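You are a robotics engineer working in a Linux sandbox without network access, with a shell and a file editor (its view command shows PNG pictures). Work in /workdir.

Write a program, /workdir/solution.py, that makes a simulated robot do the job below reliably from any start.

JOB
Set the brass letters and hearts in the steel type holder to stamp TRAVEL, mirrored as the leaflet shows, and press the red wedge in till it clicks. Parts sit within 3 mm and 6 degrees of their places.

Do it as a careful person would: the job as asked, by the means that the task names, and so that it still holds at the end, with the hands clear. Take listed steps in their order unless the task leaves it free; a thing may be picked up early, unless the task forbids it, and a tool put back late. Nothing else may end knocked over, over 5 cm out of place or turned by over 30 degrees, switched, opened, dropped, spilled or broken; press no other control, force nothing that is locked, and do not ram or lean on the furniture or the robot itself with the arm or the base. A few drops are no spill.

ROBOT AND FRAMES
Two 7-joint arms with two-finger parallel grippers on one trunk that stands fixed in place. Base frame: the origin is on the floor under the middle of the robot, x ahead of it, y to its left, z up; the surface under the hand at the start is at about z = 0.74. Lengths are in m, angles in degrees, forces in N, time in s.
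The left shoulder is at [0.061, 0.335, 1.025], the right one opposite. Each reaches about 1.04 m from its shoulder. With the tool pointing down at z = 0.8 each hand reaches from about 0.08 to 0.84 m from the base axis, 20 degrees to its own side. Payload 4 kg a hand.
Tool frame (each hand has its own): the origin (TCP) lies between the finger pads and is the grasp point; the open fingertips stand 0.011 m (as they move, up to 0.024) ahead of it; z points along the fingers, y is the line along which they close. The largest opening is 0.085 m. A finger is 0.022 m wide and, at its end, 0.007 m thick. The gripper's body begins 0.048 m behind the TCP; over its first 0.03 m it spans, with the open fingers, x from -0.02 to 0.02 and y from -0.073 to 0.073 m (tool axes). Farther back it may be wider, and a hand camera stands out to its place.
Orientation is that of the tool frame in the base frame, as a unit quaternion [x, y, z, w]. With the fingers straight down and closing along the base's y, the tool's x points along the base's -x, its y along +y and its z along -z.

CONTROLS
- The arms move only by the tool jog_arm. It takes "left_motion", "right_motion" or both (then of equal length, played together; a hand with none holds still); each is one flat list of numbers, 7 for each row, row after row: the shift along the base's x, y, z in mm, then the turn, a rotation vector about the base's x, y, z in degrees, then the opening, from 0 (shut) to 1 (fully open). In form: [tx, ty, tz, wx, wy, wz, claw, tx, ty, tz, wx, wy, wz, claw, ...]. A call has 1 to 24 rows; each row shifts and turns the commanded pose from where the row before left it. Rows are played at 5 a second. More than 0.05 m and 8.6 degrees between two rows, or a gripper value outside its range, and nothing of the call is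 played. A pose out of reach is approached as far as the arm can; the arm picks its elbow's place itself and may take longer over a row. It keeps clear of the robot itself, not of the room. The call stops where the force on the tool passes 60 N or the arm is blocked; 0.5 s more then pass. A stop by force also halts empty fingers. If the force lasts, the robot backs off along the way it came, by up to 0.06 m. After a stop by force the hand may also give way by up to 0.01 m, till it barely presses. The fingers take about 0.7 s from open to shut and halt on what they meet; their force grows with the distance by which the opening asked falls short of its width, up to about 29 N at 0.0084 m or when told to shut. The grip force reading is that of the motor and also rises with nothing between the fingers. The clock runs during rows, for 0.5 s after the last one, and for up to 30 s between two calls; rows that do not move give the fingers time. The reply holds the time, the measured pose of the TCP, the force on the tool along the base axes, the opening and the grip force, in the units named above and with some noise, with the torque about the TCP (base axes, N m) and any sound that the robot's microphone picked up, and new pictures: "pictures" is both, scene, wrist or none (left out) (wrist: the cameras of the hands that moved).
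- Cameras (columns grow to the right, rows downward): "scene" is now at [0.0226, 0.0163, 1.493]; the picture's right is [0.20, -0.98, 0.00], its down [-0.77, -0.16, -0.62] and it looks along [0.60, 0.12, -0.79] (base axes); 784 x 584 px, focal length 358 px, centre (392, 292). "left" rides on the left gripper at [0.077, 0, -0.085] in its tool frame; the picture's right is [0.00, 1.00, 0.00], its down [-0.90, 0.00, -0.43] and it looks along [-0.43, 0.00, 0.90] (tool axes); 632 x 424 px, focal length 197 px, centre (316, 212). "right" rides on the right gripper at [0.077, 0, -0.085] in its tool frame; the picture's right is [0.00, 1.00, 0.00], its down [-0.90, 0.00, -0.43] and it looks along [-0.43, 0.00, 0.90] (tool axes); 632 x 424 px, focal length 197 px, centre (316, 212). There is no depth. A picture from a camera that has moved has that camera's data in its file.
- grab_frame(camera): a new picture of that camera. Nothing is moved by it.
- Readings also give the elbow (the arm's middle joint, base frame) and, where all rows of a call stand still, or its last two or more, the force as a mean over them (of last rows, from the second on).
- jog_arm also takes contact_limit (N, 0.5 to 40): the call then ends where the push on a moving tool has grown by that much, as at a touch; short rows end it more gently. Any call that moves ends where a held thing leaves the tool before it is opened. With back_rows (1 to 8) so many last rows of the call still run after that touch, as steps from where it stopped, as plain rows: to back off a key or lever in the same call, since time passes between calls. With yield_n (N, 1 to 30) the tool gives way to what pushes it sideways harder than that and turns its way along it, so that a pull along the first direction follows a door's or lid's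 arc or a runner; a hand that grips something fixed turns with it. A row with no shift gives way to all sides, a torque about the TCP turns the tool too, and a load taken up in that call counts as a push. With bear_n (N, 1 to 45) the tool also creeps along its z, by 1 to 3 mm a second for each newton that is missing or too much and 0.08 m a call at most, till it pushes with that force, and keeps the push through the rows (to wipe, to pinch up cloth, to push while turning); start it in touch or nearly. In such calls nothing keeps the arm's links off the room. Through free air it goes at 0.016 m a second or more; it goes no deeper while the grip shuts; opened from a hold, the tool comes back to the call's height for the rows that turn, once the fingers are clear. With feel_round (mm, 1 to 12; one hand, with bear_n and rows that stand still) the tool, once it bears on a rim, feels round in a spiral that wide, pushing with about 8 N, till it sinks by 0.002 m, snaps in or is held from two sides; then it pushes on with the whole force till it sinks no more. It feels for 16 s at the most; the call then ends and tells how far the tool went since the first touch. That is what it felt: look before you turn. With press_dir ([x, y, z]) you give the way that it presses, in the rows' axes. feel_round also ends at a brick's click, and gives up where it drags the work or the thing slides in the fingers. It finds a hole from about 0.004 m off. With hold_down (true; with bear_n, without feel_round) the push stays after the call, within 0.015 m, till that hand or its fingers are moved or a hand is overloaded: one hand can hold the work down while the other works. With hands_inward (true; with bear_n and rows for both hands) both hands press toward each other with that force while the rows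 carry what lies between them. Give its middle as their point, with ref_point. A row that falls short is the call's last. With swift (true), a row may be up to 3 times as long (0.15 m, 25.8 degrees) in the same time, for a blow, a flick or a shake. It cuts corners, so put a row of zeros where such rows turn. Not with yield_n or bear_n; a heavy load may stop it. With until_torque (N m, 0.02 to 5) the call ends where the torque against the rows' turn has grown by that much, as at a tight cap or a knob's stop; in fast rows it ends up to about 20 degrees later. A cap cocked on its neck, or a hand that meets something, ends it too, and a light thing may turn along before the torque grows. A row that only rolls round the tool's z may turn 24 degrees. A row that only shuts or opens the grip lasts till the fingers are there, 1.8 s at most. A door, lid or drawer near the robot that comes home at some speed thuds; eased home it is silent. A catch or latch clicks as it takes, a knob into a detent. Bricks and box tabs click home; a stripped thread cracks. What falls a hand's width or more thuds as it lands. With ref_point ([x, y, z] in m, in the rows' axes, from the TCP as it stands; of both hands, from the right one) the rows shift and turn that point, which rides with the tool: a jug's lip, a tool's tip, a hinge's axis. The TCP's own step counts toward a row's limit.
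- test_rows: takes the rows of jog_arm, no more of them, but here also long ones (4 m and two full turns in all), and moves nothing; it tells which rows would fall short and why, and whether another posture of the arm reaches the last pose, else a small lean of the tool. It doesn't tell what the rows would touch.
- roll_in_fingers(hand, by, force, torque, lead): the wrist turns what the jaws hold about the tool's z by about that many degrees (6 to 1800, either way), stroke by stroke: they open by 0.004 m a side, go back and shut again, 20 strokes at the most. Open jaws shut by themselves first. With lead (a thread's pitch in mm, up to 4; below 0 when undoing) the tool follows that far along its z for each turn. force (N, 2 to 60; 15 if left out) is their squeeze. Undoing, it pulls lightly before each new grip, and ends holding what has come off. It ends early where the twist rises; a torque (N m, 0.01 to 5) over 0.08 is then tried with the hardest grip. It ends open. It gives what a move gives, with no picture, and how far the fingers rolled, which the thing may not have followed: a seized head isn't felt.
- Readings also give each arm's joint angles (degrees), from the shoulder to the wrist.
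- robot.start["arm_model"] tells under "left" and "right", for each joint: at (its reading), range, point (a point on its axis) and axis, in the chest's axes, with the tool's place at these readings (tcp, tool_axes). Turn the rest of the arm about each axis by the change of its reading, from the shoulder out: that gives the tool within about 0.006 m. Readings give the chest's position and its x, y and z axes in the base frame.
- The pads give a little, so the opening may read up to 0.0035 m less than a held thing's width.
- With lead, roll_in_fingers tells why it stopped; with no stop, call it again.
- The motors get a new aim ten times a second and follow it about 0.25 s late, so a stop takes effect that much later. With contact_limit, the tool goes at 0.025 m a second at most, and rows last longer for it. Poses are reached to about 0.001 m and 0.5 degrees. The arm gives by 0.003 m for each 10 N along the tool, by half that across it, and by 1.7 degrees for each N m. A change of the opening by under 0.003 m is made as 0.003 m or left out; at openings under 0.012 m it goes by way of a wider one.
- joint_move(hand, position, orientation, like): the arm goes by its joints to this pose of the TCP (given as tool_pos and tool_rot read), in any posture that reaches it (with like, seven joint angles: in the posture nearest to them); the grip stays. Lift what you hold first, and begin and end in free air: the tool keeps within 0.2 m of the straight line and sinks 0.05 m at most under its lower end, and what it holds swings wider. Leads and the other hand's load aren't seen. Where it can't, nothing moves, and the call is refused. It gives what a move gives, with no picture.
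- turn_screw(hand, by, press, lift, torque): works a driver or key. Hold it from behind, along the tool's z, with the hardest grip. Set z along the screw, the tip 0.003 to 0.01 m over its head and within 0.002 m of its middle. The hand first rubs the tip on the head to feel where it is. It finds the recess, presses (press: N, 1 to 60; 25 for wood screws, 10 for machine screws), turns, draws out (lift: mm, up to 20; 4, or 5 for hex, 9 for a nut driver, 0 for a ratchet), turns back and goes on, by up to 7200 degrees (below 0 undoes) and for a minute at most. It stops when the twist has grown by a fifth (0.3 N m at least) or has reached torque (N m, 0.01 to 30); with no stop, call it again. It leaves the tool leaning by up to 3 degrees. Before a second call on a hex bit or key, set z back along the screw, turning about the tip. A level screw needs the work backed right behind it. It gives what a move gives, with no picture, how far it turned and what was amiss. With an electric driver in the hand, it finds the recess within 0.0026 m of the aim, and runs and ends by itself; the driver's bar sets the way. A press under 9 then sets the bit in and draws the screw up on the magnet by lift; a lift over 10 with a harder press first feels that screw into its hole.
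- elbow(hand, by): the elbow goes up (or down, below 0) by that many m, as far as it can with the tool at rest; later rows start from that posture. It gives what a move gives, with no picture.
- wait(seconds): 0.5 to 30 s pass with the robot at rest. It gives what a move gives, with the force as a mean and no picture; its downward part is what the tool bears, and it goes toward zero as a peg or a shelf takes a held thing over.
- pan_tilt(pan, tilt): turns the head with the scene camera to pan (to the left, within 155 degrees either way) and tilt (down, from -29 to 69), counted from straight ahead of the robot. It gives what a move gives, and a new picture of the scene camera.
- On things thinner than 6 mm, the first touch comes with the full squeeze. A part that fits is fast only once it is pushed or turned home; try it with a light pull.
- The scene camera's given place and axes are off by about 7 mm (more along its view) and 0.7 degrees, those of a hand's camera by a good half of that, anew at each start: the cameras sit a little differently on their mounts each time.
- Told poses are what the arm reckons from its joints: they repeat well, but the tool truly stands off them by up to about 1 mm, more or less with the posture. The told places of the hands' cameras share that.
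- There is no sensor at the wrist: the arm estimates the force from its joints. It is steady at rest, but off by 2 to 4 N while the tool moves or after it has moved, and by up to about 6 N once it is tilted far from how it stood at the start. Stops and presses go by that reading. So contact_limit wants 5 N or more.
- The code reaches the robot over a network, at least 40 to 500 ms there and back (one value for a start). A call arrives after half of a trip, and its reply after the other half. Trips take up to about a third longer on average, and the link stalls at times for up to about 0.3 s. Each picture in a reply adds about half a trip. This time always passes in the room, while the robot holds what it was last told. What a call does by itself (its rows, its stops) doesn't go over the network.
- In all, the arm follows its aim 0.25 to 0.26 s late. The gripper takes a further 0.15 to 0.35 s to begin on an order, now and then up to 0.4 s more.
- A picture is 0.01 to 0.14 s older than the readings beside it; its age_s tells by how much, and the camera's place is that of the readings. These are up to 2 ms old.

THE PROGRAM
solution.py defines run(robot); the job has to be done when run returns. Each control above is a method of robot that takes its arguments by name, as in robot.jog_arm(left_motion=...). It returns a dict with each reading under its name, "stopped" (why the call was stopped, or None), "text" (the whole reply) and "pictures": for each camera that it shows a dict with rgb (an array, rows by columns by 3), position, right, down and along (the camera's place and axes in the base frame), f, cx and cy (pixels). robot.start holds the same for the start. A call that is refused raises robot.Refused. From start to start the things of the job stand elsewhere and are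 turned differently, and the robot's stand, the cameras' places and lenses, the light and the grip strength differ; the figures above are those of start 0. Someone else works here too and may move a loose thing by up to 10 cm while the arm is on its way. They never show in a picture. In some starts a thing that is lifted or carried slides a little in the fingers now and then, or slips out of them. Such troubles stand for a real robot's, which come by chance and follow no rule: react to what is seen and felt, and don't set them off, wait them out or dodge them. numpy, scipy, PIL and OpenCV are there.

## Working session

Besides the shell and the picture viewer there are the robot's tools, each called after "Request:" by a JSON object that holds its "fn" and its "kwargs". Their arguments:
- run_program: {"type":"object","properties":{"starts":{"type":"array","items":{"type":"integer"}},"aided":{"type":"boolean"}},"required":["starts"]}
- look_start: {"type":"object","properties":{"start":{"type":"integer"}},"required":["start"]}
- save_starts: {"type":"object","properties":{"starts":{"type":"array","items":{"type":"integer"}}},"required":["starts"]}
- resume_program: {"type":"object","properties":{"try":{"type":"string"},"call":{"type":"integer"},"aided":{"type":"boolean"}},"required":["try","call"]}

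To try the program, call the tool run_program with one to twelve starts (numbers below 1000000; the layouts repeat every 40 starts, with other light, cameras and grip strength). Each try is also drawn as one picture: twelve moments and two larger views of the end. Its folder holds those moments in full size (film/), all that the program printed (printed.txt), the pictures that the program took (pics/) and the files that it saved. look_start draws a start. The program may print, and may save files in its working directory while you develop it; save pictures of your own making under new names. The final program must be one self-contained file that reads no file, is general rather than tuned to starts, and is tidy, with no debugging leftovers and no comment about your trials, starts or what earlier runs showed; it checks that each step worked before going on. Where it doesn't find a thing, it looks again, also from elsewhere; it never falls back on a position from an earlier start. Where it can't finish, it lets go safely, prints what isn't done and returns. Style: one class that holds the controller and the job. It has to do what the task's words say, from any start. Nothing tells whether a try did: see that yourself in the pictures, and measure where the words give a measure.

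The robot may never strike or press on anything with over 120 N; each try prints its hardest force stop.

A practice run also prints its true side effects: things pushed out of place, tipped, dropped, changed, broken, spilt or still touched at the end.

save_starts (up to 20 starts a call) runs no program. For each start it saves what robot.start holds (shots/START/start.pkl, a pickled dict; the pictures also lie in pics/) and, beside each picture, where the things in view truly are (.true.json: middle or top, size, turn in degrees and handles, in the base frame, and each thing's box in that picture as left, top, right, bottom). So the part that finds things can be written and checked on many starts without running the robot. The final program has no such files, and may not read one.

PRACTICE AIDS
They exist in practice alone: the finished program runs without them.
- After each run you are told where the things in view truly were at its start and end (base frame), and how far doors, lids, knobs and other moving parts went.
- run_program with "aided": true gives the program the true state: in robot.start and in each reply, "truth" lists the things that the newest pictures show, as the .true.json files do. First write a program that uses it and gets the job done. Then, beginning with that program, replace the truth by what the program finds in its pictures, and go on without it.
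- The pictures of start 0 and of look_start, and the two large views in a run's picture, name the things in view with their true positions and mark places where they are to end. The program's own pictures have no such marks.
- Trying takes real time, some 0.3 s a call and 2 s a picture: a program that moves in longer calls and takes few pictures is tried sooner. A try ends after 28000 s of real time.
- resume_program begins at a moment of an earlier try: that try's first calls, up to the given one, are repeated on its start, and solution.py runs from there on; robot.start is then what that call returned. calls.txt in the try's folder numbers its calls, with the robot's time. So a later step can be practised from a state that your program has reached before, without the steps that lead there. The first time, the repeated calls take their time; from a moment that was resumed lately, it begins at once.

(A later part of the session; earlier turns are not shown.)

```bash
cd /workdir; cat src/40_vision.py
```

```text
    # ---------------------------------------------------------------- pictures

    def develop(self, camera, picture):
        """A picture with its camera's corrected place, its colours balanced on the table, and colour masks."""
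        rgb = picture["rgb"].astype(np.float32)
        view = SimpleNamespace(camera=camera, focal=picture["f"], centre=np.array([picture["cx"], picture["cy"]]) - 0.5,
                               told=(np.array(picture["position"]),
                                     np.array([picture[name] for name in ("right", "down", "along")]).T),
                               rows=len(rgb) if camera == "scene" else FREE_ROWS)
        self.place_camera(view, self.mount[camera])
        sample = rgb[:view.rows:4, ::4].reshape(-1, 3) + 1
        sample = sample[sample.sum(1) > np.median(sample.sum(1))]
        view.rgb = rgb / np.median(sample / sample.mean(1, keepdims=True), axis=0).astype(np.float32)
        red, green, blue = cv2.split(cv2.GaussianBlur(view.rgb, (0, 0), 0.6))
        view.gold = red + green - 1.2 * blue
        view.shade = np.log(red + green + blue + 30)
        rosy, yellow = (red - green) / (red + green + 20), (green - blue) / (green + blue + 15)
        view.redness = rosy - 0.7 * np.maximum(yellow, 0)
        view.brassiness = yellow - 0.6 * np.maximum(rosy - 0.15, 0)
        return view

    def place_camera(self, view, mount):
        position, axes = view.told
        view.position, view.axes = position + axes @ mount[:3] * MM, axes @ self.rotation(mount[3:])

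    @staticmethod
    def project(view, points):
        local = (points - view.position) @ view.axes
        return view.centre + view.focal * local[..., :2] / np.maximum(local[..., 2:], 1e-3)

    @staticmethod
    def cast(view, pixels, height):
        """The points at a height that show at these pixels."""
        flat = (np.asarray(pixels, float) - view.centre) / view.focal
        rays = np.concatenate([flat, np.ones_like(flat[..., :1])], -1) @ view.axes.T
        return view.position + rays * (height - view.position[2]) / np.minimum(rays[..., 2:], -0.05)

    def in_sight(self, view, points, margin=2):
        pixels = self.project(view, points)
        return np.all((pixels > margin) & (pixels < np.array([view.rgb.shape[1], view.rows]) - 1 - margin), -1)

    @staticmethod
    def lattice(pose, half, step):
        """Points in the xy plane of a pose, as an array with y down its rows and x along its columns."""
        x, y = (step * np.arange(-round(extent / step), round(extent / step) + 1) for extent in half)
        return pose[0] + x[None, :, None] * pose[1][:, 0] + y[:, None, None] * pose[1][:, 1]

    def flatten(self, view, image, points):
        pixels = self.project(view, points).astype(np.float32)
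        return cv2.remap(image.astype(np.float32), pixels, None, cv2.INTER_LINEAR, borderMode=cv2.BORDER_REPLICATE)

    def blobs(self, view, mask, height=None):
        """The patches of a mask that are large enough for a part, each with its hull and its place at a height."""
        found = []
        mask = cv2.morphologyEx(mask[:view.rows].astype(np.uint8), cv2.MORPH_CLOSE, np.ones((3, 3), np.uint8))
        for outline in cv2.findContours(mask, cv2.RETR_EXTERNAL, cv2.CHAIN_APPROX_SIMPLE)[0]:
            hull = cv2.convexHull(outline)[:, 0]
            centre = self.cast(view, (hull.min(0) + hull.max(0)) / 2, height or self.table + TYPE_HEIGHT / 2)
            ray = centre - view.position
            scale = (ray @ view.axes[:, 2]) ** 3 / np.linalg.norm(ray) / view.focal ** 2
            size = np.sqrt(max(scale, 0) * (cv2.contourArea(hull) + cv2.arcLength(hull, True) / 2))
            if size > 11 * MM:
                whole = hull.min() > 0 and np.all(hull.max(0) < np.array(mask.shape[::-1]) - 1)
                found.append(SimpleNamespace(hull=hull, centre=centre, size=size, whole=whole))
        return found

    # ---------------------------------------------------------------- reading the types

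    @staticmethod
    def size_of(kind):
        if kind == "wedge":
            return WEDGE_SIZE
        return np.array([TYPES[kind][0] * MM if kind else TYPE_DEPTH, TYPE_DEPTH, TYPE_HEIGHT])

    @staticmethod
    def new_part(kind, centre, axes=None, view=None, match=0.0):
        """A part as seen in a view. Without axes it is only a lead, and without a kind some thing of brass."""
        return SimpleNamespace(kind=kind, centre=centre, axes=axes, view=view, match=match, visits=0)

    def sign(self, kind, points, blur):
        """The brightness of a type's sign at points of its face."""
        if kind not in self.signs:
            outlines = [np.array([pair.split(",") for pair in text.split()], np.int32) + 150
                        for text in TYPES[kind][1].split("/")]
            self.signs[kind] = cv2.resize(cv2.fillPoly(np.zeros((300, 300), np.float32), outlines, 1.0),
                                          (100, 100), interpolation=cv2.INTER_AREA)
        image = cv2.GaussianBlur(self.signs[kind], (0, 0), blur / (0.3 * MM))
        return ndimage.map_coordinates(image, (points[:, 1::-1].T / (0.1 * MM) + 149) / 3, order=1)

    def make_stencils(self):
        """Every sign at every turn, on a disc of points a millimetre apart, ready for correlation."""
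        square = self.lattice((np.zeros(3), np.eye(3)), (12 * MM, 12 * MM), MM)
        disc = np.linalg.norm(square, axis=-1) < 12.3 * MM
        turns = np.arange(0, 360, 7.5)
        turned = np.array([square[disc] @ self.turn(UP, angle) for angle in turns])
        windows = np.all(np.abs(turned[..., :2]) < (7.2 * MM, 9.8 * MM), -1).astype(np.float32)
        signs = np.array([self.sign(kind, turned.reshape(-1, 3), 0.8 * MM).reshape(windows.shape) for kind in TYPES])
        signs = (signs - (signs * windows).sum(-1, keepdims=True) / windows.sum(-1, keepdims=True)) * windows
        signs /= np.linalg.norm(signs, axis=-1, keepdims=True)
        return SimpleNamespace(disc=disc, turns=turns, windows=windows, signs=signs.reshape(-1, disc.sum()))

    def refine(self, pose, frame, slack, misfit, **options):
        """Moves a pose to the least misfit. slack: how far it may go along and about the frame's axes (mm, degrees)."""
        slack = np.asarray(slack, float)

        def moved(free):
            change = np.zeros(6)
            change[slack > 0] = free
            return pose[0] + frame @ change[:3] * MM, self.rotation(frame @ change[3:]) @ pose[1]

        fit = least_squares(lambda free: np.append(misfit(*moved(free)), 0.03 * free / slack[slack > 0]),
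                            np.zeros(np.count_nonzero(slack)), ftol=1e-4, max_nfev=25, **options)
        return *moved(fit.x), fit.cost

    def fit_face(self, view, kind, face, frame, slack):
        """The type whose sign lies best on the picture, starting from a pose of its face."""
        points = self.lattice((np.zeros(3), np.eye(3)), self.size_of(kind)[:2] / 2 - 1.1 * MM, 0.5 * MM).reshape(-1, 3)
        wanted = self.sign(kind, points, 0.85 * ((face[0] - view.position) @ view.axes[:, 2]) / view.focal)
        wanted = self.unit(wanted - wanted.mean())

        def misfit(centre, axes):
            seen = ndimage.map_coordinates(view.gold, self.project(view, centre + points @ axes.T).T[::-1], float, 1)
            return self.unit(seen - seen.mean()) - wanted

        centre, axes, cost = self.refine(face, frame, slack, misfit)
        return self.new_part(kind, centre - axes[:, 2] * TYPE_HEIGHT / 2, axes, view, 1 - cost)

    def read_plane(self, view, plane, half):
        """The types whose faces show in the xy plane of a pose, within half of its origin."""
        stencils = self.stencils
        points = self.lattice(plane, np.asarray(half) + 12 * MM, MM)
        gold = cv2.GaussianBlur(self.flatten(view, view.gold, points), (0, 0), 0.5)
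        inside = ndimage.minimum_filter(self.in_sight(view, points), 15)[12:-12, 12:-12]
        spots = points[12:-12, 12:-12][inside]
        patches = np.lib.stride_tricks.sliding_window_view(gold, stencils.disc.shape)[inside][:, stencils.disc]
        patches = patches - patches.mean(1, keepdims=True)
        count = stencils.windows.sum(1)
        spread = patches ** 2 @ stencils.windows.T - (patches @ stencils.windows.T) ** 2 / count
        scores = (patches @ stencils.signs.T).reshape(len(spots), len(TYPES), len(stencils.turns))
        scores /= np.sqrt(np.maximum(spread, 0) + 100 * count)[:, None]
        found = []
        best = scores.max(2)
        while best.size and best.max() > 0.7:
            distances = np.linalg.norm(spots - spots[best.max(1).argmax()], axis=1)
            near = distances < 6 * MM
            fits = []
            for index in np.argsort(-best[near].max(0))[:3]:
                spot = np.where(near, best[:, index], -1).argmax()
                axes = plane[1] @ self.turn(UP, stencils.turns[scores[spot, index].argmax()])
                fits.append(self.fit_face(view, list(TYPES)[index], (spots[spot], axes), plane[1], ON_A_PLANE))
            part, rival = sorted(fits, key=lambda fit: -fit.match)[:2]
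            rim = part.centre + (CORNERS[1::2] * self.size_of(part.kind)) @ part.axes.T
            if part.match > 0.85 and 1 - rival.match > 1.5 * (1 - part.match) and self.in_sight(view, rim).all():
                found.append(part)
                near = distances < 12 * MM
            best[near] = 0
        return found

    def readable(self, view, point):
        ray = point - view.position
        return np.linalg.norm(ray) < 0.28 and self.unit(ray)[2] < -0.58 and self.in_sight(view, point)

    def read_types(self, view, leads=()):
        """The types that stand upright on the table in a hand's picture: at brass patches, and at the leads."""
        areas = []
        for blob in self.blobs(view, view.brassiness > BRASS):
            outline = self.cast(view, blob.hull, self.table + TYPE_HEIGHT)
            if blob.size < 0.08:
                areas.append(((outline.min(0) + outline.max(0)) / 2, np.ptp(outline, axis=0)[:2] / 2 + 10 * MM))
        areas += [(np.array([*lead[:2], self.table + TYPE_HEIGHT]), (14 * MM, 14 * MM)) for lead in leads]
        found = []
        for middle, half in areas:
            known = half[0] < 15 * MM and any(np.linalg.norm((part.centre - middle)[:2]) < 14 * MM for part in found)
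            if self.readable(view, middle) and not known:
                found += self.read_plane(view, (middle, np.eye(3)), half)
        found.sort(key=lambda part: -part.match)
        return [part for index, part in enumerate(found)
                if all(np.linalg.norm(part.centre - better.centre) > 14 * MM for better in found[:index])]

    # ---------------------------------------------------------------- outlines

    def shape_of(self, kind):
        """The corners of a part in its own axes."""
        corners = CORNERS * self.size_of(kind)
        if kind != "wedge":
            return corners
        return np.vstack([corners[1::2], corners[::2] + WEDGE_TAPER * UP, corners[::2] * (WEDGE_TIP / WEDGE_SIZE[0], 1, 1)])

    def outline(self, view, kind, near):
        """The outline, to a fraction of a pixel, of the red or brass patch that shows nearest to a point."""
        colour, level = (view.redness, RED) if kind == "wedge" else (view.brassiness, BRASS)
        blobs = [blob for blob in self.blobs(view, colour > level, near[2]) if blob.whole and blob.size < 45 * MM]
        blob = min(blobs, key=lambda blob: np.linalg.norm(blob.centre - near), default=None)
        if blob is None or np.linalg.norm(blob.centre - near) > 22 * MM:
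            return None
        low, high = np.maximum(blob.hull.min(0) - 3, 0), blob.hull.max(0) + 4
        own = cv2.dilate(cv2.fillConvexPoly(np.zeros((high - low)[::-1], np.float32), blob.hull - low, 1.0), None)
        patch = colour[low[1]:high[1], low[0]:high[0]]
        patch = cv2.resize(patch * own[:patch.shape[0], :patch.shape[1]], None, fx=4, fy=4)
        return (cv2.convexHull(cv2.findNonZero((patch > level).astype(np.uint8)))[:, 0] - 1.5) / 4 + low

    def fit_outline(self, sights, kind, pose, frame=np.eye(3), slack=ON_A_PLANE):
        """The part that best fills its outline in each (view, outline). Its match is minus the misfit in pixels."""
        angles = np.linspace(0, 2 * np.pi, 40, endpoint=False)
        directions = np.array([np.cos(angles), np.sin(angles)])
        reaches = np.array([(outline @ directions).max(0) for _, outline in sights])
        shape = self.shape_of(kind) * (1 - 1.1 * MM / self.size_of(kind))  # blur rounds the corners off

        def misfit(centre, axes):
            excess = [(self.project(view, centre + shape @ axes.T) @ directions).max(0) for view, _ in sights] - reaches
            return (excess - np.clip(excess.mean(1, keepdims=True), -1.0, 0.3)).ravel()

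        centre, axes, cost = self.refine(pose, frame, slack, misfit, loss="soft_l1")
        return self.new_part(kind, centre, axes, sights[-1][0], -np.sqrt(2 * cost / reaches.size))

    def resting_fits(self, sights, kind, centre, floor):
        """Every way that a part can rest at the height floor, fitted to its outlines, the best first."""
        fits = []
        rests = [np.eye(3), self.turn((0, 1, 0), 90), self.turn((1, 0, 0), 90)]
        rests += [self.turn((1, 0, 0), 180)] if kind == "wedge" else []
        for rest in rests:
            start = np.array([*centre[:2], floor - (self.shape_of(kind) @ rest[2]).min()])
            turns = range(0, 360 if kind == "wedge" and abs(rest[2, 2]) < 0.5 else 180, 45)
            fits += [self.fit_outline(sights, kind, (start, self.turn(UP, angle) @ rest)) for angle in turns]
        return sorted(fits, key=lambda fit: -fit.match)

    # ---------------------------------------------------------------- the holder

    def fit_holder(self, view, guess, reach):
        """The holder's pose from the edges of its top, searched within reach of a guess, and how clear they are."""
        step = 0.5 * MM
        rim = np.array([*guess[0][:2], self.table + HOLDER_SIZE[2]])
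        points = self.lattice((rim, guess[1]), HOLDER_SIZE[:2] / 2 + reach + 12 * MM, step)
        shade = self.flatten(view, view.shade, points)
        coloured = self.flatten(view, (view.brassiness > BRASS) | (view.redness > RED), points) > 0
        usable = ndimage.minimum_filter(self.in_sight(view, points) & ~coloured, 7)
        maps = []
        for across in (0, 1):
            slope = np.abs(ndimage.gaussian_filter(shade, (5, 0.6) if across == 0 else (0.6, 5), (across, 1 - across)))
            maps.append(np.sqrt(np.minimum(slope, 0.12) + 0.002) * usable)
            maps[-1] -= usable * maps[-1].sum() / max(usable.sum(), 1)
        halves = (HOLDER_SIZE[:2] / 2, CHANNEL_MOUTH / 2)
        sides = [(along, side * y, 0) for x, y in halves for side in (-1, 1) for along in np.arange(4 * MM - x, x, 4 * MM)]
        ends = [(side * x, along, 0) for x, y in halves for side in (-1, 1) for along in np.arange(2 * MM - y, y, 2 * MM)]
        middle = (np.array(shade.shape) - 1) / 2

        def read(images, shifts, angle, order=1):
            total = 0
            for image, edge in zip(images, (ends, sides)):
                places = middle + ((edge @ self.turn(UP, angle).T)[:, :2] + shifts[:, None])[..., ::-1] / step
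                total = total + ndimage.map_coordinates(image, np.moveaxis(places, -1, 0), float, order).sum(1)
            return total

        shifts = self.lattice((np.zeros(3), np.eye(3)), (reach, reach), MM).reshape(-1, 3)[:, :2]
        angles = np.arange(-round(reach / (3 * MM)), round(reach / (3 * MM)) + 1)
        scores = np.array([read(maps, shifts, angle, 0) for angle in angles])
        turn, shift = np.unravel_index(scores.argmax(), scores.shape)
        start = np.array([*shifts[shift] / MM, angles[turn]])
        best = minimize(lambda change: -read(maps, change[None, :2] * MM, change[2])[0], start, method="Nelder-Mead",
                        options={"initial_simplex": start + np.vstack([np.zeros(3), 0.5 * np.eye(3)]),
                                 "xatol": 0.02, "fatol": 0.01})
        seen = read([usable.astype(float)] * 2, best.x[None, :2] * MM, best.x[2])[0]
        origin = np.array([*rim[:2], self.table]) + guess[1][:, :2] @ best.x[:2] * MM
        return (origin, self.turn(UP, best.x[2]) @ guess[1]), -best.fun / max(seen, 70)

    # ---------------------------------------------------------------- the scene

    def bare_table(self, view):
        """The mask of the table's bare top in the scene picture: the largest stretch ahead without sharp edges."""
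        slope = sum(ndimage.gaussian_gradient_magnitude(image, 1.0)
                    for image in (view.shade, 2 * view.redness, 2 * view.brassiness))
        regions, _ = ndimage.label(ndimage.binary_opening(slope < 0.045))
        ahead = self.lattice((np.array([0.6, 0.0, self.table]), np.eye(3)), (0.2, 0.25), 0.01)
        ahead = self.project(view, ahead[self.in_sight(view, ahead)]).astype(int)
        counts = np.bincount(regions[ahead[:, 1], ahead[:, 0]], minlength=2)
        return ndimage.binary_dilation(regions == 1 + counts[1:].argmax(), iterations=2)

    def on_table(self, point):
        """Whether a point lies on the job's own table, going by the bare top round it in the scene picture."""
        angles = np.linspace(0, 2 * np.pi, 24, endpoint=False)[:, None]
        ring = np.array([*point[:2], self.table]) + 45 * MM * np.hstack([np.cos(angles), np.sin(angles), 0 * angles])
        return self.flatten(self.scene, self.scene.bare, ring[None]).mean() > 0.2

    def spot_parts(self, view):
        """Leads to the small brass and red things that a picture shows on the table."""
        level = 0.6 * BRASS if view.camera == "scene" else BRASS
        return [self.new_part(kind, blob.centre, view=view)
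                for kind, mask in ((None, view.brassiness > level), ("wedge", view.redness > RED))
                for blob in self.blobs(view, mask) if blob.size < 55 * MM and self.on_table(blob.centre)]

    def spot_holders(self, leads):
        """Poses at which the scene picture shows a dark bar with a brown handle among parts, the likeliest first."""
        view, step = self.scene, 4 * MM
        points = self.lattice((np.array([0.6, 0.0, self.table + 0.7 * HOLDER_SIZE[2]]), np.eye(3)), (0.35, 0.5), step)
        shade, redness, bare = (self.flatten(view, image, points) for image in (view.shade, view.redness, view.bare))
        company = 1 + sum(np.linalg.norm(points - lead.centre, axis=-1) < 0.3 for lead in leads)
        square = self.lattice((np.zeros(3), np.eye(3)), (0.18, 0.18), step)
        candidates = []
        for angle in range(0, 360, 5):
            local = square @ self.turn(UP, angle)
            beyond = np.max(np.abs(local[..., :2]) - HOLDER_SIZE[:2] / 2, -1)
            handle = np.all(np.abs(local[..., :2] + (HOLDER_SIZE[0] / 2 + 45 * MM, 0)) < (28 * MM, 7 * MM), -1)
            body, around, apart = (np.float32(ring / ring.sum()) for ring in (
                (-12 * MM < beyond) & (beyond < 0), (4 * MM < beyond) & (beyond < 16 * MM),
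                (14 * MM < beyond) & (beyond < 40 * MM)))
            darkness = np.maximum(cv2.filter2D(shade, -1, around - body), 0)
            brown = cv2.filter2D(np.clip(redness, 0, 0.15), -1, np.float32(handle / handle.sum()) - body)
            score = darkness * np.maximum(brown + 0.02, 0) * cv2.filter2D(bare, -1, apart) ** 2 * company
            place = points[np.unravel_index(score.argmax(), score.shape)]
            candidates.append((score.max(), np.array([*place[:2], self.table]), self.turn(UP, angle)))
        poses = []
        for _, place, axes in sorted(candidates, key=lambda candidate: -candidate[0]):
            if all(np.linalg.norm(place - other[0]) > 0.05 for other in poses):
                poses.append((place, axes))
        return poses[:2]

    def map_heights(self):
        """For each square centimetre of the table, how tall a thing the scene picture leaves room for there."""
        view = self.scene
        clear = view.bare.astype(np.uint8)
        for centre, axes, size in self.boxes():
            corners = centre + (CORNERS * (size + 16 * MM)) @ axes.T
            cv2.fillConvexPoly(clear, cv2.convexHull(self.project(view, corners).astype(np.int32)), 1)
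        clear = cv2.morphologyEx(clear, cv2.MORPH_CLOSE, np.ones((5, 5), np.uint8))
        points = self.lattice((np.array([MAP_HALF[0], 0.0, self.table]), np.eye(3)), MAP_HALF, 0.01)
        blocked = [self.flatten(view, clear, points + height * UP) < 0.5 for height in np.arange(0, 0.3, 0.01)]
        self.heights = ndimage.gaussian_filter(ndimage.maximum_filter(0.01 * np.cumprod(blocked, 0).sum(0), 3), 1.2)
```

```bash
cd /workdir; cat src/50_plan.py
```

```text
    # ---------------------------------------------------------------- room for the hand

    def boxes(self, but=None):
        """The holder, its handle and the parts, each as (centre, axes, size)."""
        boxes = [(part.centre, part.axes, self.size_of(part.kind)) if part.axes is not None
                 else (part.centre, np.eye(3), np.array([28, 28, 24]) * MM) for part in self.parts if part is not but]
        if self.holder:
            origin, axes = self.holder
            boxes.append((origin + UP * HOLDER_SIZE[2] / 2, axes, HOLDER_SIZE))
            boxes.append((origin + axes @ (-(HOLDER_SIZE + HANDLE_SIZE)[0] / 2, 0, HANDLE_SIZE[2] / 2), axes, HANDLE_SIZE))
        return boxes

    def crowding(self, pose, gap, boxes):
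        """A cost for how near the hand comes to the table and the boxes, and how far into what may be tall things."""
        spheres = np.array(FINGER + PALM) * MM
        spheres[:len(FINGER), 1] += gap / 2
        spheres = np.vstack([spheres, spheres * (1, -1, 1, 1)])
        points, radii = pose[0] + spheres[:, :3] @ pose[1].T, spheres[:, 3]
        room = [(points[:, 2] - radii).min() - self.table]
        for centre, axes, size in boxes:
            beyond = np.abs((points - centre) @ axes) - size / 2
            room.append((np.linalg.norm(np.maximum(beyond, 0), axis=1) + np.minimum(beyond.max(1), 0) - radii).min())
        return np.sum((np.maximum(3 * MM - np.array(room), 0) / (1.3 * MM)) ** 2) + self.intrusion(pose)

    def intrusion(self, pose):
        spheres = np.array(PALM) * MM
        spheres = np.vstack([spheres, spheres * (1, -1, 1, 1)])
        around = np.array([(1, 0, -0.5), (-1, 0, -0.5), (0, 1, -0.5), (0, -1, -0.5)])[:, None] * spheres[:, 3:]
        points = pose[0] + spheres[:, :3] @ pose[1].T + around
        cells = [(points[..., 1] + MAP_HALF[1]) / 0.01, points[..., 0] / 0.01]
        depth = ndimage.map_coordinates(self.heights, cells, order=1) - (points[..., 2] - self.table)
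        return np.maximum(depth, 0).max(0).sum() / 0.05

    # ---------------------------------------------------------------- getting about

    def park(self, hand):
        """Takes a hand up and out to its own side."""
        if hand not in self.parked:
            side = np.sign(self.arms[hand].shoulder[1])
            position, axes = self.aim[hand]
            back = np.array([min(position[0], 0.45), np.clip(position[1], -0.3, 0.3), max(position[2], self.table + 0.2)])
            rest = np.array([0.33, 0.52 * side, self.table + 0.26])
            first = (position + UP * max(0.0, self.table + CRUISE - position[2]), axes)
            self.follow(hand, [first, (back, self.tool_axes(self.yaw_and_lean(axes)[0])), (rest, self.tool_axes(70 * side))])
            self.parked.add(hand)

    def route(self, hand, waypoints):
        poses, start, roll = [], self.aim[hand], self.state[f"{hand}_joint angles"][6]
        for goal in waypoints:
            if np.linalg.norm(goal[0] - start[0]) > 0.2 * MM or self.angle_between(goal[1], start[1]) > 0.2:
                poses += self.turning_line(hand, start, goal, roll, 30 * MM if self.held else 45 * MM)
                roll = self.wrap(roll + self.posture(hand, *goal)[2] - self.posture(hand, *start)[2])
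            start = goal
        return poses

    def follow(self, hand, waypoints, **options):
        return self.play(hand, self.route(hand, waypoints), **options)

    def travel(self, hand, goal, **options):
        """Takes a hand to a pose over the tops of the parts, turning it where there is room."""
        for other in HANDS:
            if other != hand:
                self.park(other)
        self.parked.discard(hand)
        first, last = ((np.array([*pose[0][:2], max(pose[0][2], self.table + CRUISE)]), pose[1])
                       for pose in (self.aim[hand], goal))
        middle = np.array([np.clip(min(first[0][0], last[0][0]) - 0.08, 0.4, 0.55), np.clip(last[0][1], -0.15, 0.15),
                           self.table + 0.13])
        routes = [[first, last, goal], [first, (middle, first[1]), (middle, last[1]), last, goal]]
        worst = [max([self.intrusion(pose) for pose in self.route(hand, route)], default=0) for route in routes]
        arrived = self.follow(hand, routes[int(worst[0] > worst[1] + 0.3)], rest=2, **options)
        if not arrived and not self.state["stopped"]:
            self.unreached.append((hand, goal))
        return arrived

    def settle(self, hand, pose):
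        """Takes out what is left of the error after a move."""
        for _ in range(3):
            miss = pose[0] - self.pose(hand)[0]
            if np.linalg.norm(miss[:2]) < 0.3 * MM:
                return
            self.play(hand, [(self.aim[hand][0] + miss, pose[1])], rest=1)

    # ---------------------------------------------------------------- looking

    def viewpoint(self, hand, points, eyes, near, turning=True):
        """The easiest pose, like the pose near, with the camera at one of the eyes and all the points in its picture."""
        outward = self.unit((np.mean(points, 0) - self.arms[hand].shoulder) * (1, 1, 0))
        attitudes = [near[1]]
        if turning:
            attitudes += [self.tool_axes(yaw, lean * np.cross(outward, UP))
                          for yaw in range(0, 360, 15) for lean in (0, 10, 20, 32)]
        best, least = None, np.inf
        for axes in attitudes:
            for eye, cost in eyes:
                position = eye - axes @ CAMERA_MOUNT
                local = (points - eye) @ axes @ CAMERA_AXES
                slopes = local[:, :2] / np.maximum(local[:, 2:], 1e-3)
                cost += self.angle_between(axes, near[1]) / 60 + self.apart(position, near[0]) / 0.15 + 8 * (1 + axes[2, 2])
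                low = position[2] + FINGER_REACH * axes[2, 2] < self.table + 48 * MM
                if cost < least and not low and np.all((slopes > (-1.4, -0.93)) & (slopes < (1.4, 0.04))):
                    cost += self.strain(hand, (position, axes)) + self.crowding((position, axes), self.gap[hand], [])
                    if cost < least:
                        best, least = (position, axes), cost
        return best

    def look(self, hand, points, eyes, near=None, turning=True):
        """A picture of the points from one of the eyes, or None. What it shows of the parts is noted."""
        for _ in range(3):
            pose = self.viewpoint(hand, points, eyes, near or self.aim[hand], turning)
            if pose is None:
                break
            if self.travel(hand, pose, gap=None if self.held else 40 * MM):
                return self.snapshot(hand)
        return None

    def snapshot(self, camera):
        return self.develop(camera, self.robot.grab_frame(camera=camera)["pictures"][camera])

    def eyes_over(self, hand, point, heights=(0.165, 0.19)):
        """Places for the camera above a point, each with a cost: the nearer to straight above it, the better."""
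        inward = self.unit((self.arms[hand].shoulder - point) * (1, 1, 0))
        return [(np.array([*point[:2], self.table + height]) + back * inward, back / 0.05 + (height - heights[0]) / 0.03)
                for back in (0, 0.04, 0.08, 0.13) for height in heights]

    def look_at(self, hand, point, eyes=None, near=None):
        view = self.look(hand, point + CORNERS * 36 * MM, eyes or self.eyes_over(hand, point), near)
        if view:
            self.note_parts(view)
        return view

    def hand_for(self, point):
        """The hand to look at a point with: the one that is out already, unless the other is much better placed."""
        if self.held:
            return self.held.hand
        spans = {hand: self.apart(point, self.arms[hand].shoulder) for hand in HANDS}
        return min(HANDS, key=lambda hand: spans[hand] + 0.12 * (hand in self.parked or spans[hand] > 0.72))

    def over_holder(self, point, margin=5 * MM):
        if self.holder is None:
            return False
        along, across, _ = (point - self.holder[0]) @ self.holder[1]
        on_handle = -HANDLE_SIZE[0] - margin < along + HOLDER_SIZE[0] / 2 < 0 and abs(across) < HANDLE_SIZE[1] / 2 + margin
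        return on_handle or bool(np.all(np.abs((along, across)) < HOLDER_SIZE[:2] / 2 + margin))

    def shows(self, view, part):
        """Whether a picture has the colour of a part at its place."""
        mask = view.redness > RED if part.kind == "wedge" else view.brassiness > BRASS
        return self.flatten(view, mask, self.lattice((part.centre, np.eye(3)), (7 * MM, 7 * MM), MM)).mean() > 0.2

    def note_parts(self, view):
        """Brings the list of loose parts up to date with a hand's picture."""
        def plain(part):
            return (self.readable(view, part.centre) and not self.over_holder(part.centre)
                    and self.in_sight(view, part.centre + CORNERS * 26 * MM).all())

        leads = [part.centre for part in self.parts if part.kind != "wedge" and not self.over_holder(part.centre)]
        read = [part for part in self.read_types(view, leads)
                if self.on_table(part.centre) and not self.over_holder(part.centre)]
        kept = [part for part in self.parts
                if all(self.apart(part.centre, new.centre) > (25 * MM if part.axes is None else 14 * MM) for new in read)
                and (not plain(part) or part.axes is not None and self.shows(view, part))]
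        fresh = [lead for lead in self.spot_parts(view) if plain(lead)
                 and all(self.apart(lead.centre, part.centre) > 20 * MM for part in read + kept)]
        for lead in fresh:
            lead.visits = max([part.visits for part in self.parts if self.apart(part.centre, lead.centre) < 20 * MM],
                              default=0)
        self.parts = read + kept + fresh
        view.read = read

    def survey(self):
        """With the arms out of the way, notes the leads that the scene picture gives."""
        for hand in HANDS:
            self.park(hand)
        self.scene = self.snapshot("scene")
        self.scene.bare = self.bare_table(self.scene)
        leads = self.spot_parts(self.scene)
        self.parts += [lead for lead in leads if not self.over_holder(lead.centre, 12 * MM)
                       and all(self.apart(lead.centre, part.centre) > 22 * MM for part in self.parts)]
        self.map_heights()
        return leads

    def feel_table(self, hand):
        """Finds the table's height with the shut fingertips."""
        spot = self.free_spots(self.holder[0])[0]
        above = (spot + UP * (SHUT_REACH + 14 * MM), self.tool_axes(self.yaw_and_lean(self.aim[hand][1])[0]))
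        if self.travel(hand, above, gap=0.0):
            self.shift(hand, -28 * MM * UP, step=2 * MM, contact_limit=6)
            if self.state["stopped"] and abs(self.pose(hand)[0][2] - SHUT_REACH - self.table) > 1.5 * MM:
                self.table = self.pose(hand)[0][2] - SHUT_REACH
            self.shift(hand, 30 * MM * UP)

    def calibrate(self, hand):
        """Finds how a hand's camera sits on its mount, from views of the same types with the wrist turned four ways."""
        easy = np.array([0.5, 0.3 * self.arms[hand].shoulder[1], 0.0])
        loose = [part.centre for part in self.parts if part.kind != "wedge" and not self.over_holder(part.centre)]
        sights, views = [], []
        for target in sorted(loose, key=lambda point: self.apart(point, easy))[:3]:
            for index in range(4):
                near = (target, self.tool_axes(self.yaw_and_lean(self.aim[hand][1])[0] + 90 * bool(views)))
                view = self.look_at(hand, target, self.eyes_over(hand, target, (0.165 + 0.07 * (index == 2),)), near)
                if view is None or not view.read:
                    break
                views.append(view)
                sights += [(view, part) for part in view.read]
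                target = min((part.centre for part in view.read), key=lambda point: self.apart(point, target))
            if len(views) >= 4 and self.solve_mount(hand, sights):
                self.calibrated.add(hand)
                self.parts = [part for part in self.parts if part.view.camera != hand or part.axes is None]
                for view in views:
                    self.place_camera(view, self.mount[hand])
                    self.note_parts(view)
                return
        raise Unfinished(f"the {hand} camera could not be checked")

    def solve_mount(self, hand, sights):
        marks, tracks = [], []
        for view, part in sights:
            face = part.centre + UP * TYPE_HEIGHT / 2
            same = [index for index, (kind, place) in enumerate(marks)
                    if kind == part.kind and self.apart(place, face) < 28 * MM]
            marks += [] if same else [(part.kind, face)]
            tracks.append((view, self.project(view, face), same[0] if same else len(marks) - 1))

        def misfit(unknowns):
            errors = []
            for view, pixel, index in tracks:
                self.place_camera(view, unknowns[:6])
                errors += [*(self.cast(view, pixel, marks[index][1][2]) - marks[index][1])[:2] / MM
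                           - unknowns[6 + 2 * index:8 + 2 * index]]
            return np.concatenate([errors, unknowns[:6] * (0.03, 0.03, 0.03, 0.4, 0.4, 0.4)])

        fit = least_squares(misfit, np.zeros(6 + 2 * len(marks)), loss="soft_l1", f_scale=0.4)
        sound = len(tracks) - len(marks) >= 4 and np.percentile(np.abs(fit.fun[:-6]), 75) < 0.6
        if sound:
            self.mount[hand] = fit.x[:6]
        return sound

    def ready(self, hand):
        if hand not in self.calibrated and not self.held:
            self.calibrate(hand)
        return hand

    # ---------------------------------------------------------------- finding the holder and the parts

    def move_holder(self, pose):
        """Notes a new pose of the holder, which takes along what is in it."""
        for part in self.parts:
            if part.axes is not None and self.over_holder(part.centre, 0):
                part.centre, part.axes = self.compose(pose, self.relative(self.holder, (part.centre, part.axes)))
        self.holder = pose

    def view_holder(self, hand, guess, reach):
        """Looks at the whole holder and notes its pose. Gives the picture, or None if the holder isn't there."""
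        points = guess[0] + UP * HOLDER_SIZE[2] + (CORNERS * (HOLDER_SIZE + 2 * reach) * (1, 1, 0)) @ guess[1].T
        eyes = [(eye + along * guess[1][:, 0], cost) for along in (-0.02, 0, 0.02)
                for eye, cost in self.eyes_over(hand, guess[0], (0.165, 0.21, 0.25))]
        view = self.look(hand, points, eyes)
        if view:
            pose, clarity = self.fit_holder(view, guess, reach)
            if clarity > HOLDER_CLARITY:
                self.move_holder(pose)
                return view
        return None

    def find_holder(self):
        """Finds the holder in the scene picture, and then from close by."""
        for attempt in range(4):
            if attempt:
                self.turn_head(attempt)
            for guess in self.spot_holders(self.survey()):
                first = self.holder is None
                if first:
                    self.holder = guess
                    self.map_heights()
                view = self.view_holder(self.hand_for(guess[0]), guess, 28 * MM)
                if view and first:
                    error = self.holder[0] - guess[0]
                    self.mount["scene"][:3] = error @ self.scene.axes / MM
                    self.place_camera(self.scene, self.mount["scene"])
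                    self.parts = [lead for lead in self.spot_parts(self.scene) if not self.over_holder(lead.centre, 12 * MM)]
                    self.map_heights()
                if view:
                    return view
                if first:
                    self.holder = None
        raise Unfinished("the holder was not found")

    def turn_head(self, attempt):
        pan, tilt = self.robot.start["head pan, tilt"]
        self.state = self.robot.pan_tilt(pan=pan + 12 * (-1) ** attempt * (attempt % 3), tilt=min(tilt + 4, 65))

    def in_line(self):
        """The parts that stand upright in the channel, from the handle on, each with its pose in the holder."""
        placed = [(part, *self.relative(self.holder, (part.centre, part.axes))) for part in self.parts
                  if part.axes is not None and self.over_holder(part.centre, 0)]
        return sorted(placed, key=lambda entry: entry[1][0])

    def place_of(self, index):
        """The pose in the holder of the part with this number, the wedge being the last."""
        sizes = [self.size_of(kind) for kind in (LINE + ("wedge",))[:index + 1]]
        along = sum(size[0] for size in sizes) - sizes[-1][0] / 2 - CHANNEL_LENGTH / 2
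        return np.array([along, 0.0, CHANNEL_FLOOR + sizes[-1][2] / 2]), np.eye(3)

    def read_line(self, hand):
        """Looks at the holder and counts the types that stand right, from the handle on."""
        view = self.view_holder(hand, self.holder, 10 * MM) or self.find_holder()
        plane = (self.holder[0] + UP * (CHANNEL_FLOOR + TYPE_HEIGHT), self.holder[1])
        self.note_parts(view)
        self.parts = [part for part in self.parts if not self.over_holder(part.centre, 0)]
        self.parts += self.read_plane(view, plane, (CHANNEL_LENGTH / 2, 4 * MM))
        self.count = 0
        for (part, centre, axes), kind in zip(self.in_line(), LINE):
            if (part.kind != kind or self.angle_between(axes, np.eye(3)) > 6
                    or np.linalg.norm(centre - self.place_of(self.count)[0]) > 2.5 * MM):
                break
            self.count += 1
        return view

    def inspect(self, lead):
        """Finds from several sides how the wedge or a fallen type lies. Gives the part, or None."""
        hand = self.ready(self.hand_for(lead.centre))
        kind = lead.kind or self.wanted()
        centre, sights, fits = lead.centre, [], []
        for turn in (None, 45, 225, 135, 315):
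            eyes = None
            if turn is not None:
                slant = self.turn(UP, turn + self.heading(fits[0].axes[:, np.argmin(np.abs(fits[0].axes[2]))]))[:, 0]
                eyes = [(np.array([*centre[:2], self.table + 0.16]) + span * slant, abs(span - 0.13) / 0.03)
                        for span in (0.13, 0.1)]
            view = self.look_at(hand, centre, eyes)
            outline = self.outline(view, kind, centre) if view else None
            if outline is None:
                if turn is None:
                    return None
                continue
            sights.append((view, outline))
            fits = self.resting_fits(sights, kind, centre, self.table)
            centre = fits[0].centre
            part = self.judge_wedge(fits, sights) if kind == "wedge" else self.judge_type(fits, sights)
            if part:
                self.parts = [other for other in self.parts if self.apart(other.centre, part.centre) > 16 * MM] + [part]
                return part
        return None

    def judge_wedge(self, fits, sights):
        best = fits[0]
        rival = next(fit for fit in fits if np.abs(fit.axes[:, 0] @ best.axes[:, 0]) < 0.7
                     or fit.axes[:, 2] @ best.axes[:, 2] < 0.7)
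        clear = rival.match < best.match * (1.35 if len(sights) < 4 else 1.1)
        return best if len(sights) >= 3 and best.match > -1.2 and clear else None

    def judge_type(self, fits, sights):
        return None

    def wanted(self):
        return (LINE + ("wedge",))[self.count]

    def find(self, kind):
        """A loose part of this kind, with its pose."""
        surveys = 0
        for _ in range(40):
            standing = [part for part, _, _ in self.in_line()[:self.count]]
            known = [part for part in self.parts if part.kind == kind and part.axes is not None
                     and not any(part is other for other in standing)]
            if known:
                return min(known, key=lambda part: part.visits + self.apart(part.centre, self.holder[0]))
            leads = [part for part in self.parts if part.axes is None and part.visits <= surveys
                     and (part.kind == "wedge") == (kind == "wedge")]
            if leads:
                lead = min(leads, key=lambda part: self.apart(part.centre, self.holder[0]))
                lead.visits += 1
                if kind == "wedge" or lead.visits > 1:
                    self.inspect(lead)
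                else:
                    self.look_at(self.ready(self.hand_for(lead.centre)), lead.centre)
            elif surveys < 3:
                surveys += 1
                self.turn_head(surveys)
                self.survey()
            else:
                break
        raise Unfinished(f"the {kind} was not found")

    def confirm(self, part, plan):
        """The part as the hand that is to take it sees it just before, or None if it isn't as it was."""
        self.ready(plan.hand)
        part.visits += 1
        view = self.look_at(plan.hand, part.centre, near=plan.pose)
        if view is None:
            return None
        again = None
        if part.kind != "wedge" and part.axes[2, 2] > 0.9:
            face = (part.centre + UP * TYPE_HEIGHT / 2, part.axes)
            again = next((seen for seen in view.read + self.read_plane(view, face, (8 * MM, 8 * MM))
                          if seen.kind == part.kind and self.apart(seen.centre, part.centre) < 12 * MM), None)
        elif (outline := self.outline(view, part.kind, part.centre)) is not None:
            seen = self.fit_outline([(view, outline)], part.kind, (part.centre, part.axes))
            if seen.match > -1.2 and self.apart(seen.centre, part.centre) < 4 * MM:
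                again = seen
        self.parts = [other for other in self.parts if self.apart(other.centre, part.centre) > 12 * MM]
        self.parts += [again] if again else []
        if again is None:
            self.note_parts(view)
        return again

    # ---------------------------------------------------------------- planning a move

    def free_spots(self, near, but=None):
        """Places on the table with room all round that both hands reach well, the best first."""
        points = self.lattice((np.array([0.5, 0.0, self.table]), np.eye(3)), (0.12, 0.24), 0.02).reshape(-1, 3)
        room = np.full(len(points), 0.08)
        for centre, axes, size in self.boxes(but):
            room = np.minimum(room, np.linalg.norm(np.maximum(np.abs((points - centre) @ axes) - size / 2, 0), axis=1))
        edge = ndimage.map_coordinates(ndimage.maximum_filter(self.heights, 11),
                                       [(points[:, 1] + MAP_HALF[1]) / 0.01, points[:, 0] / 0.01], order=1)
        cost = (((0.08 - room) / 0.02) ** 2 + edge / 0.05 + np.abs(points[:, 1]) / 0.1
                + np.abs(points[:, 0] - 0.48) / 0.1 + np.linalg.norm((points - near)[:, :2], axis=1) / 0.3)
        spots = []
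        for point in points[np.argsort(cost)]:
            if len(spots) < 3 and all(self.apart(point, other) > 0.06 for other in spots):
                spots.append(point)
        return spots

    def grip_on(self, part, hand, closing, tilt, tip, boxes):
        """A grip with the fingertips' middle at tip, leaned about the line along which the fingers close."""
        axes = self.turn(closing, tilt) @ np.array([np.cross(closing, -UP), closing, -UP]).T
        pose = (tip - FINGER_REACH * axes[:, 2], axes)
        width = np.abs(closing @ part.axes) @ self.size_of(part.kind)
        grip = SimpleNamespace(part=part, hand=hand, pose=pose, width=width, cost=self.strain(hand, pose), goal=None,
                               seat=self.relative(pose, (part.centre, part.axes)), opening=width + 13 * MM)
        if np.isfinite(grip.cost):
            cost, grip.opening = min((self.crowding(pose, width + play * MM, boxes) + extra, width + play * MM)
                                     for play, extra in ((13, 0), (9, 0.5), (6, 2)))
            grip.cost += cost + 0.5 * (hand in self.parked)
        return grip

    def tool_for(self, seat, pose):
        """The tool's pose that brings a part with this seat in the hand to a pose."""
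        axes = pose[1] @ seat[1].T
        return pose[0] - axes @ seat[0], axes

    def plan(self, part, hands=HANDS):
        """The best next move for a part: into the holder, or else to a free spot, nearer to upright if it can be."""
        boxes = [box for box in self.boxes(part) if self.apart(box[0], part.centre) < 0.35]
        height = np.abs(part.axes[2]) @ self.size_of(part.kind)
        level = [self.unit(axis * (1, 1, 0)) for axis in part.axes.T if abs(axis[2]) < 0.7]
        closings = [sign * axis for axis in level for sign in (1, -1)]
        upright = part.axes[2, 2] > 0.9
        plans = (self.insertions if upright else self.tippings)(part, hands, closings, height, boxes)
        if min((plan.cost for plan in plans), default=np.inf) > DETOUR:
            plans += self.removals(part, hands, closings, height, boxes)
        return min((plan for plan in plans if plan.cost < 80), key=lambda plan: plan.cost, default=None)

    def insertions(self, part, hands, closings, height, boxes):
        plans = []
        for hand, closing, tilt in itertools.product(hands, closings, (0, 6, -6, 12, -12, 18, -18)):
            if abs(closing @ part.axes[:, 1]) > 0.9:
                # The fingers stay above the rim, and flush with the side that meets the line.
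                forward = self.unit(part.axes[:, 0] * (1, 1, 0))
                backward_lean = max(0.0, self.turn(closing, tilt)[:, 2] @ -forward)
                offset = FINGER_HALF_WIDTH - self.size_of(part.kind)[0] / 2 + MM + 8 * MM * backward_lean
                rise = HOLDER_SIZE[2] - CHANNEL_FLOOR + 1.5 * MM + FINGER_HALF_WIDTH * abs(np.sin(np.radians(tilt)))
                tip = part.centre + offset * forward + (rise - height / 2) * UP
                grip = self.grip_on(part, hand, closing, tilt, tip, boxes)
                seat = grip.seat
                if part.kind == "wedge" or True:
                    pose = self.tool_for(seat, self.compose(self.holder, self.place_of(self.count)))
                grip.cost += self.strain(hand, pose) + self.intrusion(pose) + abs(tilt) / 8
                plans.append(grip)
        return plans

    def with_goal(self, grips, goals):
        """Gives each of the best grips its best goal among those that goals(grip, spot) yields."""
        grips = sorted((grip for grip in grips if np.isfinite(grip.cost)), key=lambda grip: grip.cost)[:8]
        if grips:
            spots, boxes = self.free_spots(grips[0].part.centre, grips[0].part), self.boxes(grips[0].part)
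        for grip in grips:
            least = np.inf
            for rank, spot in enumerate(spots):
                for axes in goals(grip):
                    goal = (spot - UP * (self.shape_of(grip.part.kind) @ axes[2]).min(), axes)
                    pose = self.tool_for(grip.seat, goal)
                    cost = rank / 2 + self.strain(grip.hand, pose) + self.angle_between(pose[1], grip.pose[1]) / 180
                    if cost < least and (cost := cost + self.crowding(pose, grip.opening, boxes)) < least:
                        least, grip.goal = cost, goal
            grip.cost += least
        return grips

    def tippings(self, part, hands, closings, height, boxes):
        grips = []
        for hand, closing, tilt in itertools.product(hands, closings, (55, -55, 35, -35)):
            roll = self.turn(closing, -90 * np.sign(tilt))
            if (roll @ part.axes)[2, 2] > part.axes[2, 2] + 0.5:
                rise = max(2.5 * MM + FINGER_HALF_WIDTH * abs(np.sin(np.radians(tilt))) - height / 2, 0)
                grips.append(self.grip_on(part, hand, closing, tilt, part.centre + rise * UP + 1.5 * MM * roll[2], boxes))
                grips[-1].rolled = roll @ part.axes
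        return self.with_goal(grips, lambda grip: [self.turn(UP, yaw) @ grip.rolled for yaw in range(0, 360, 20)])

    def removals(self, part, hands, closings, height, boxes):
        grips = []
        for hand, closing, tilt, offset in itertools.product(hands, closings, (0, 12, -12, 25, -25), (0, 5, -5)):
            lowest = max(height / 2 - 11.5 * MM, 4 * MM - height / 2)
            rise = lowest + 0.7 * FINGER_HALF_WIDTH * abs(np.sin(np.radians(tilt)))
            grips.append(self.grip_on(part, hand, closing, tilt,
                                      part.centre + offset * MM * np.cross(closing, UP) + rise * UP, boxes))
            grips[-1].cost += DETOUR + abs(tilt) / 12 + abs(offset) / 8
        if abs(part.axes[2, 2]) > 0.9:
            turn = self.heading(self.holder[1][:, 1]) - self.heading(part.axes[:, 1])
        else:
            turn = 90 - self.heading(part.axes[:, 2])
        return self.with_goal(grips, lambda grip: [self.turn(UP, turn + half) @ part.axes for half in (0, 180)])
```

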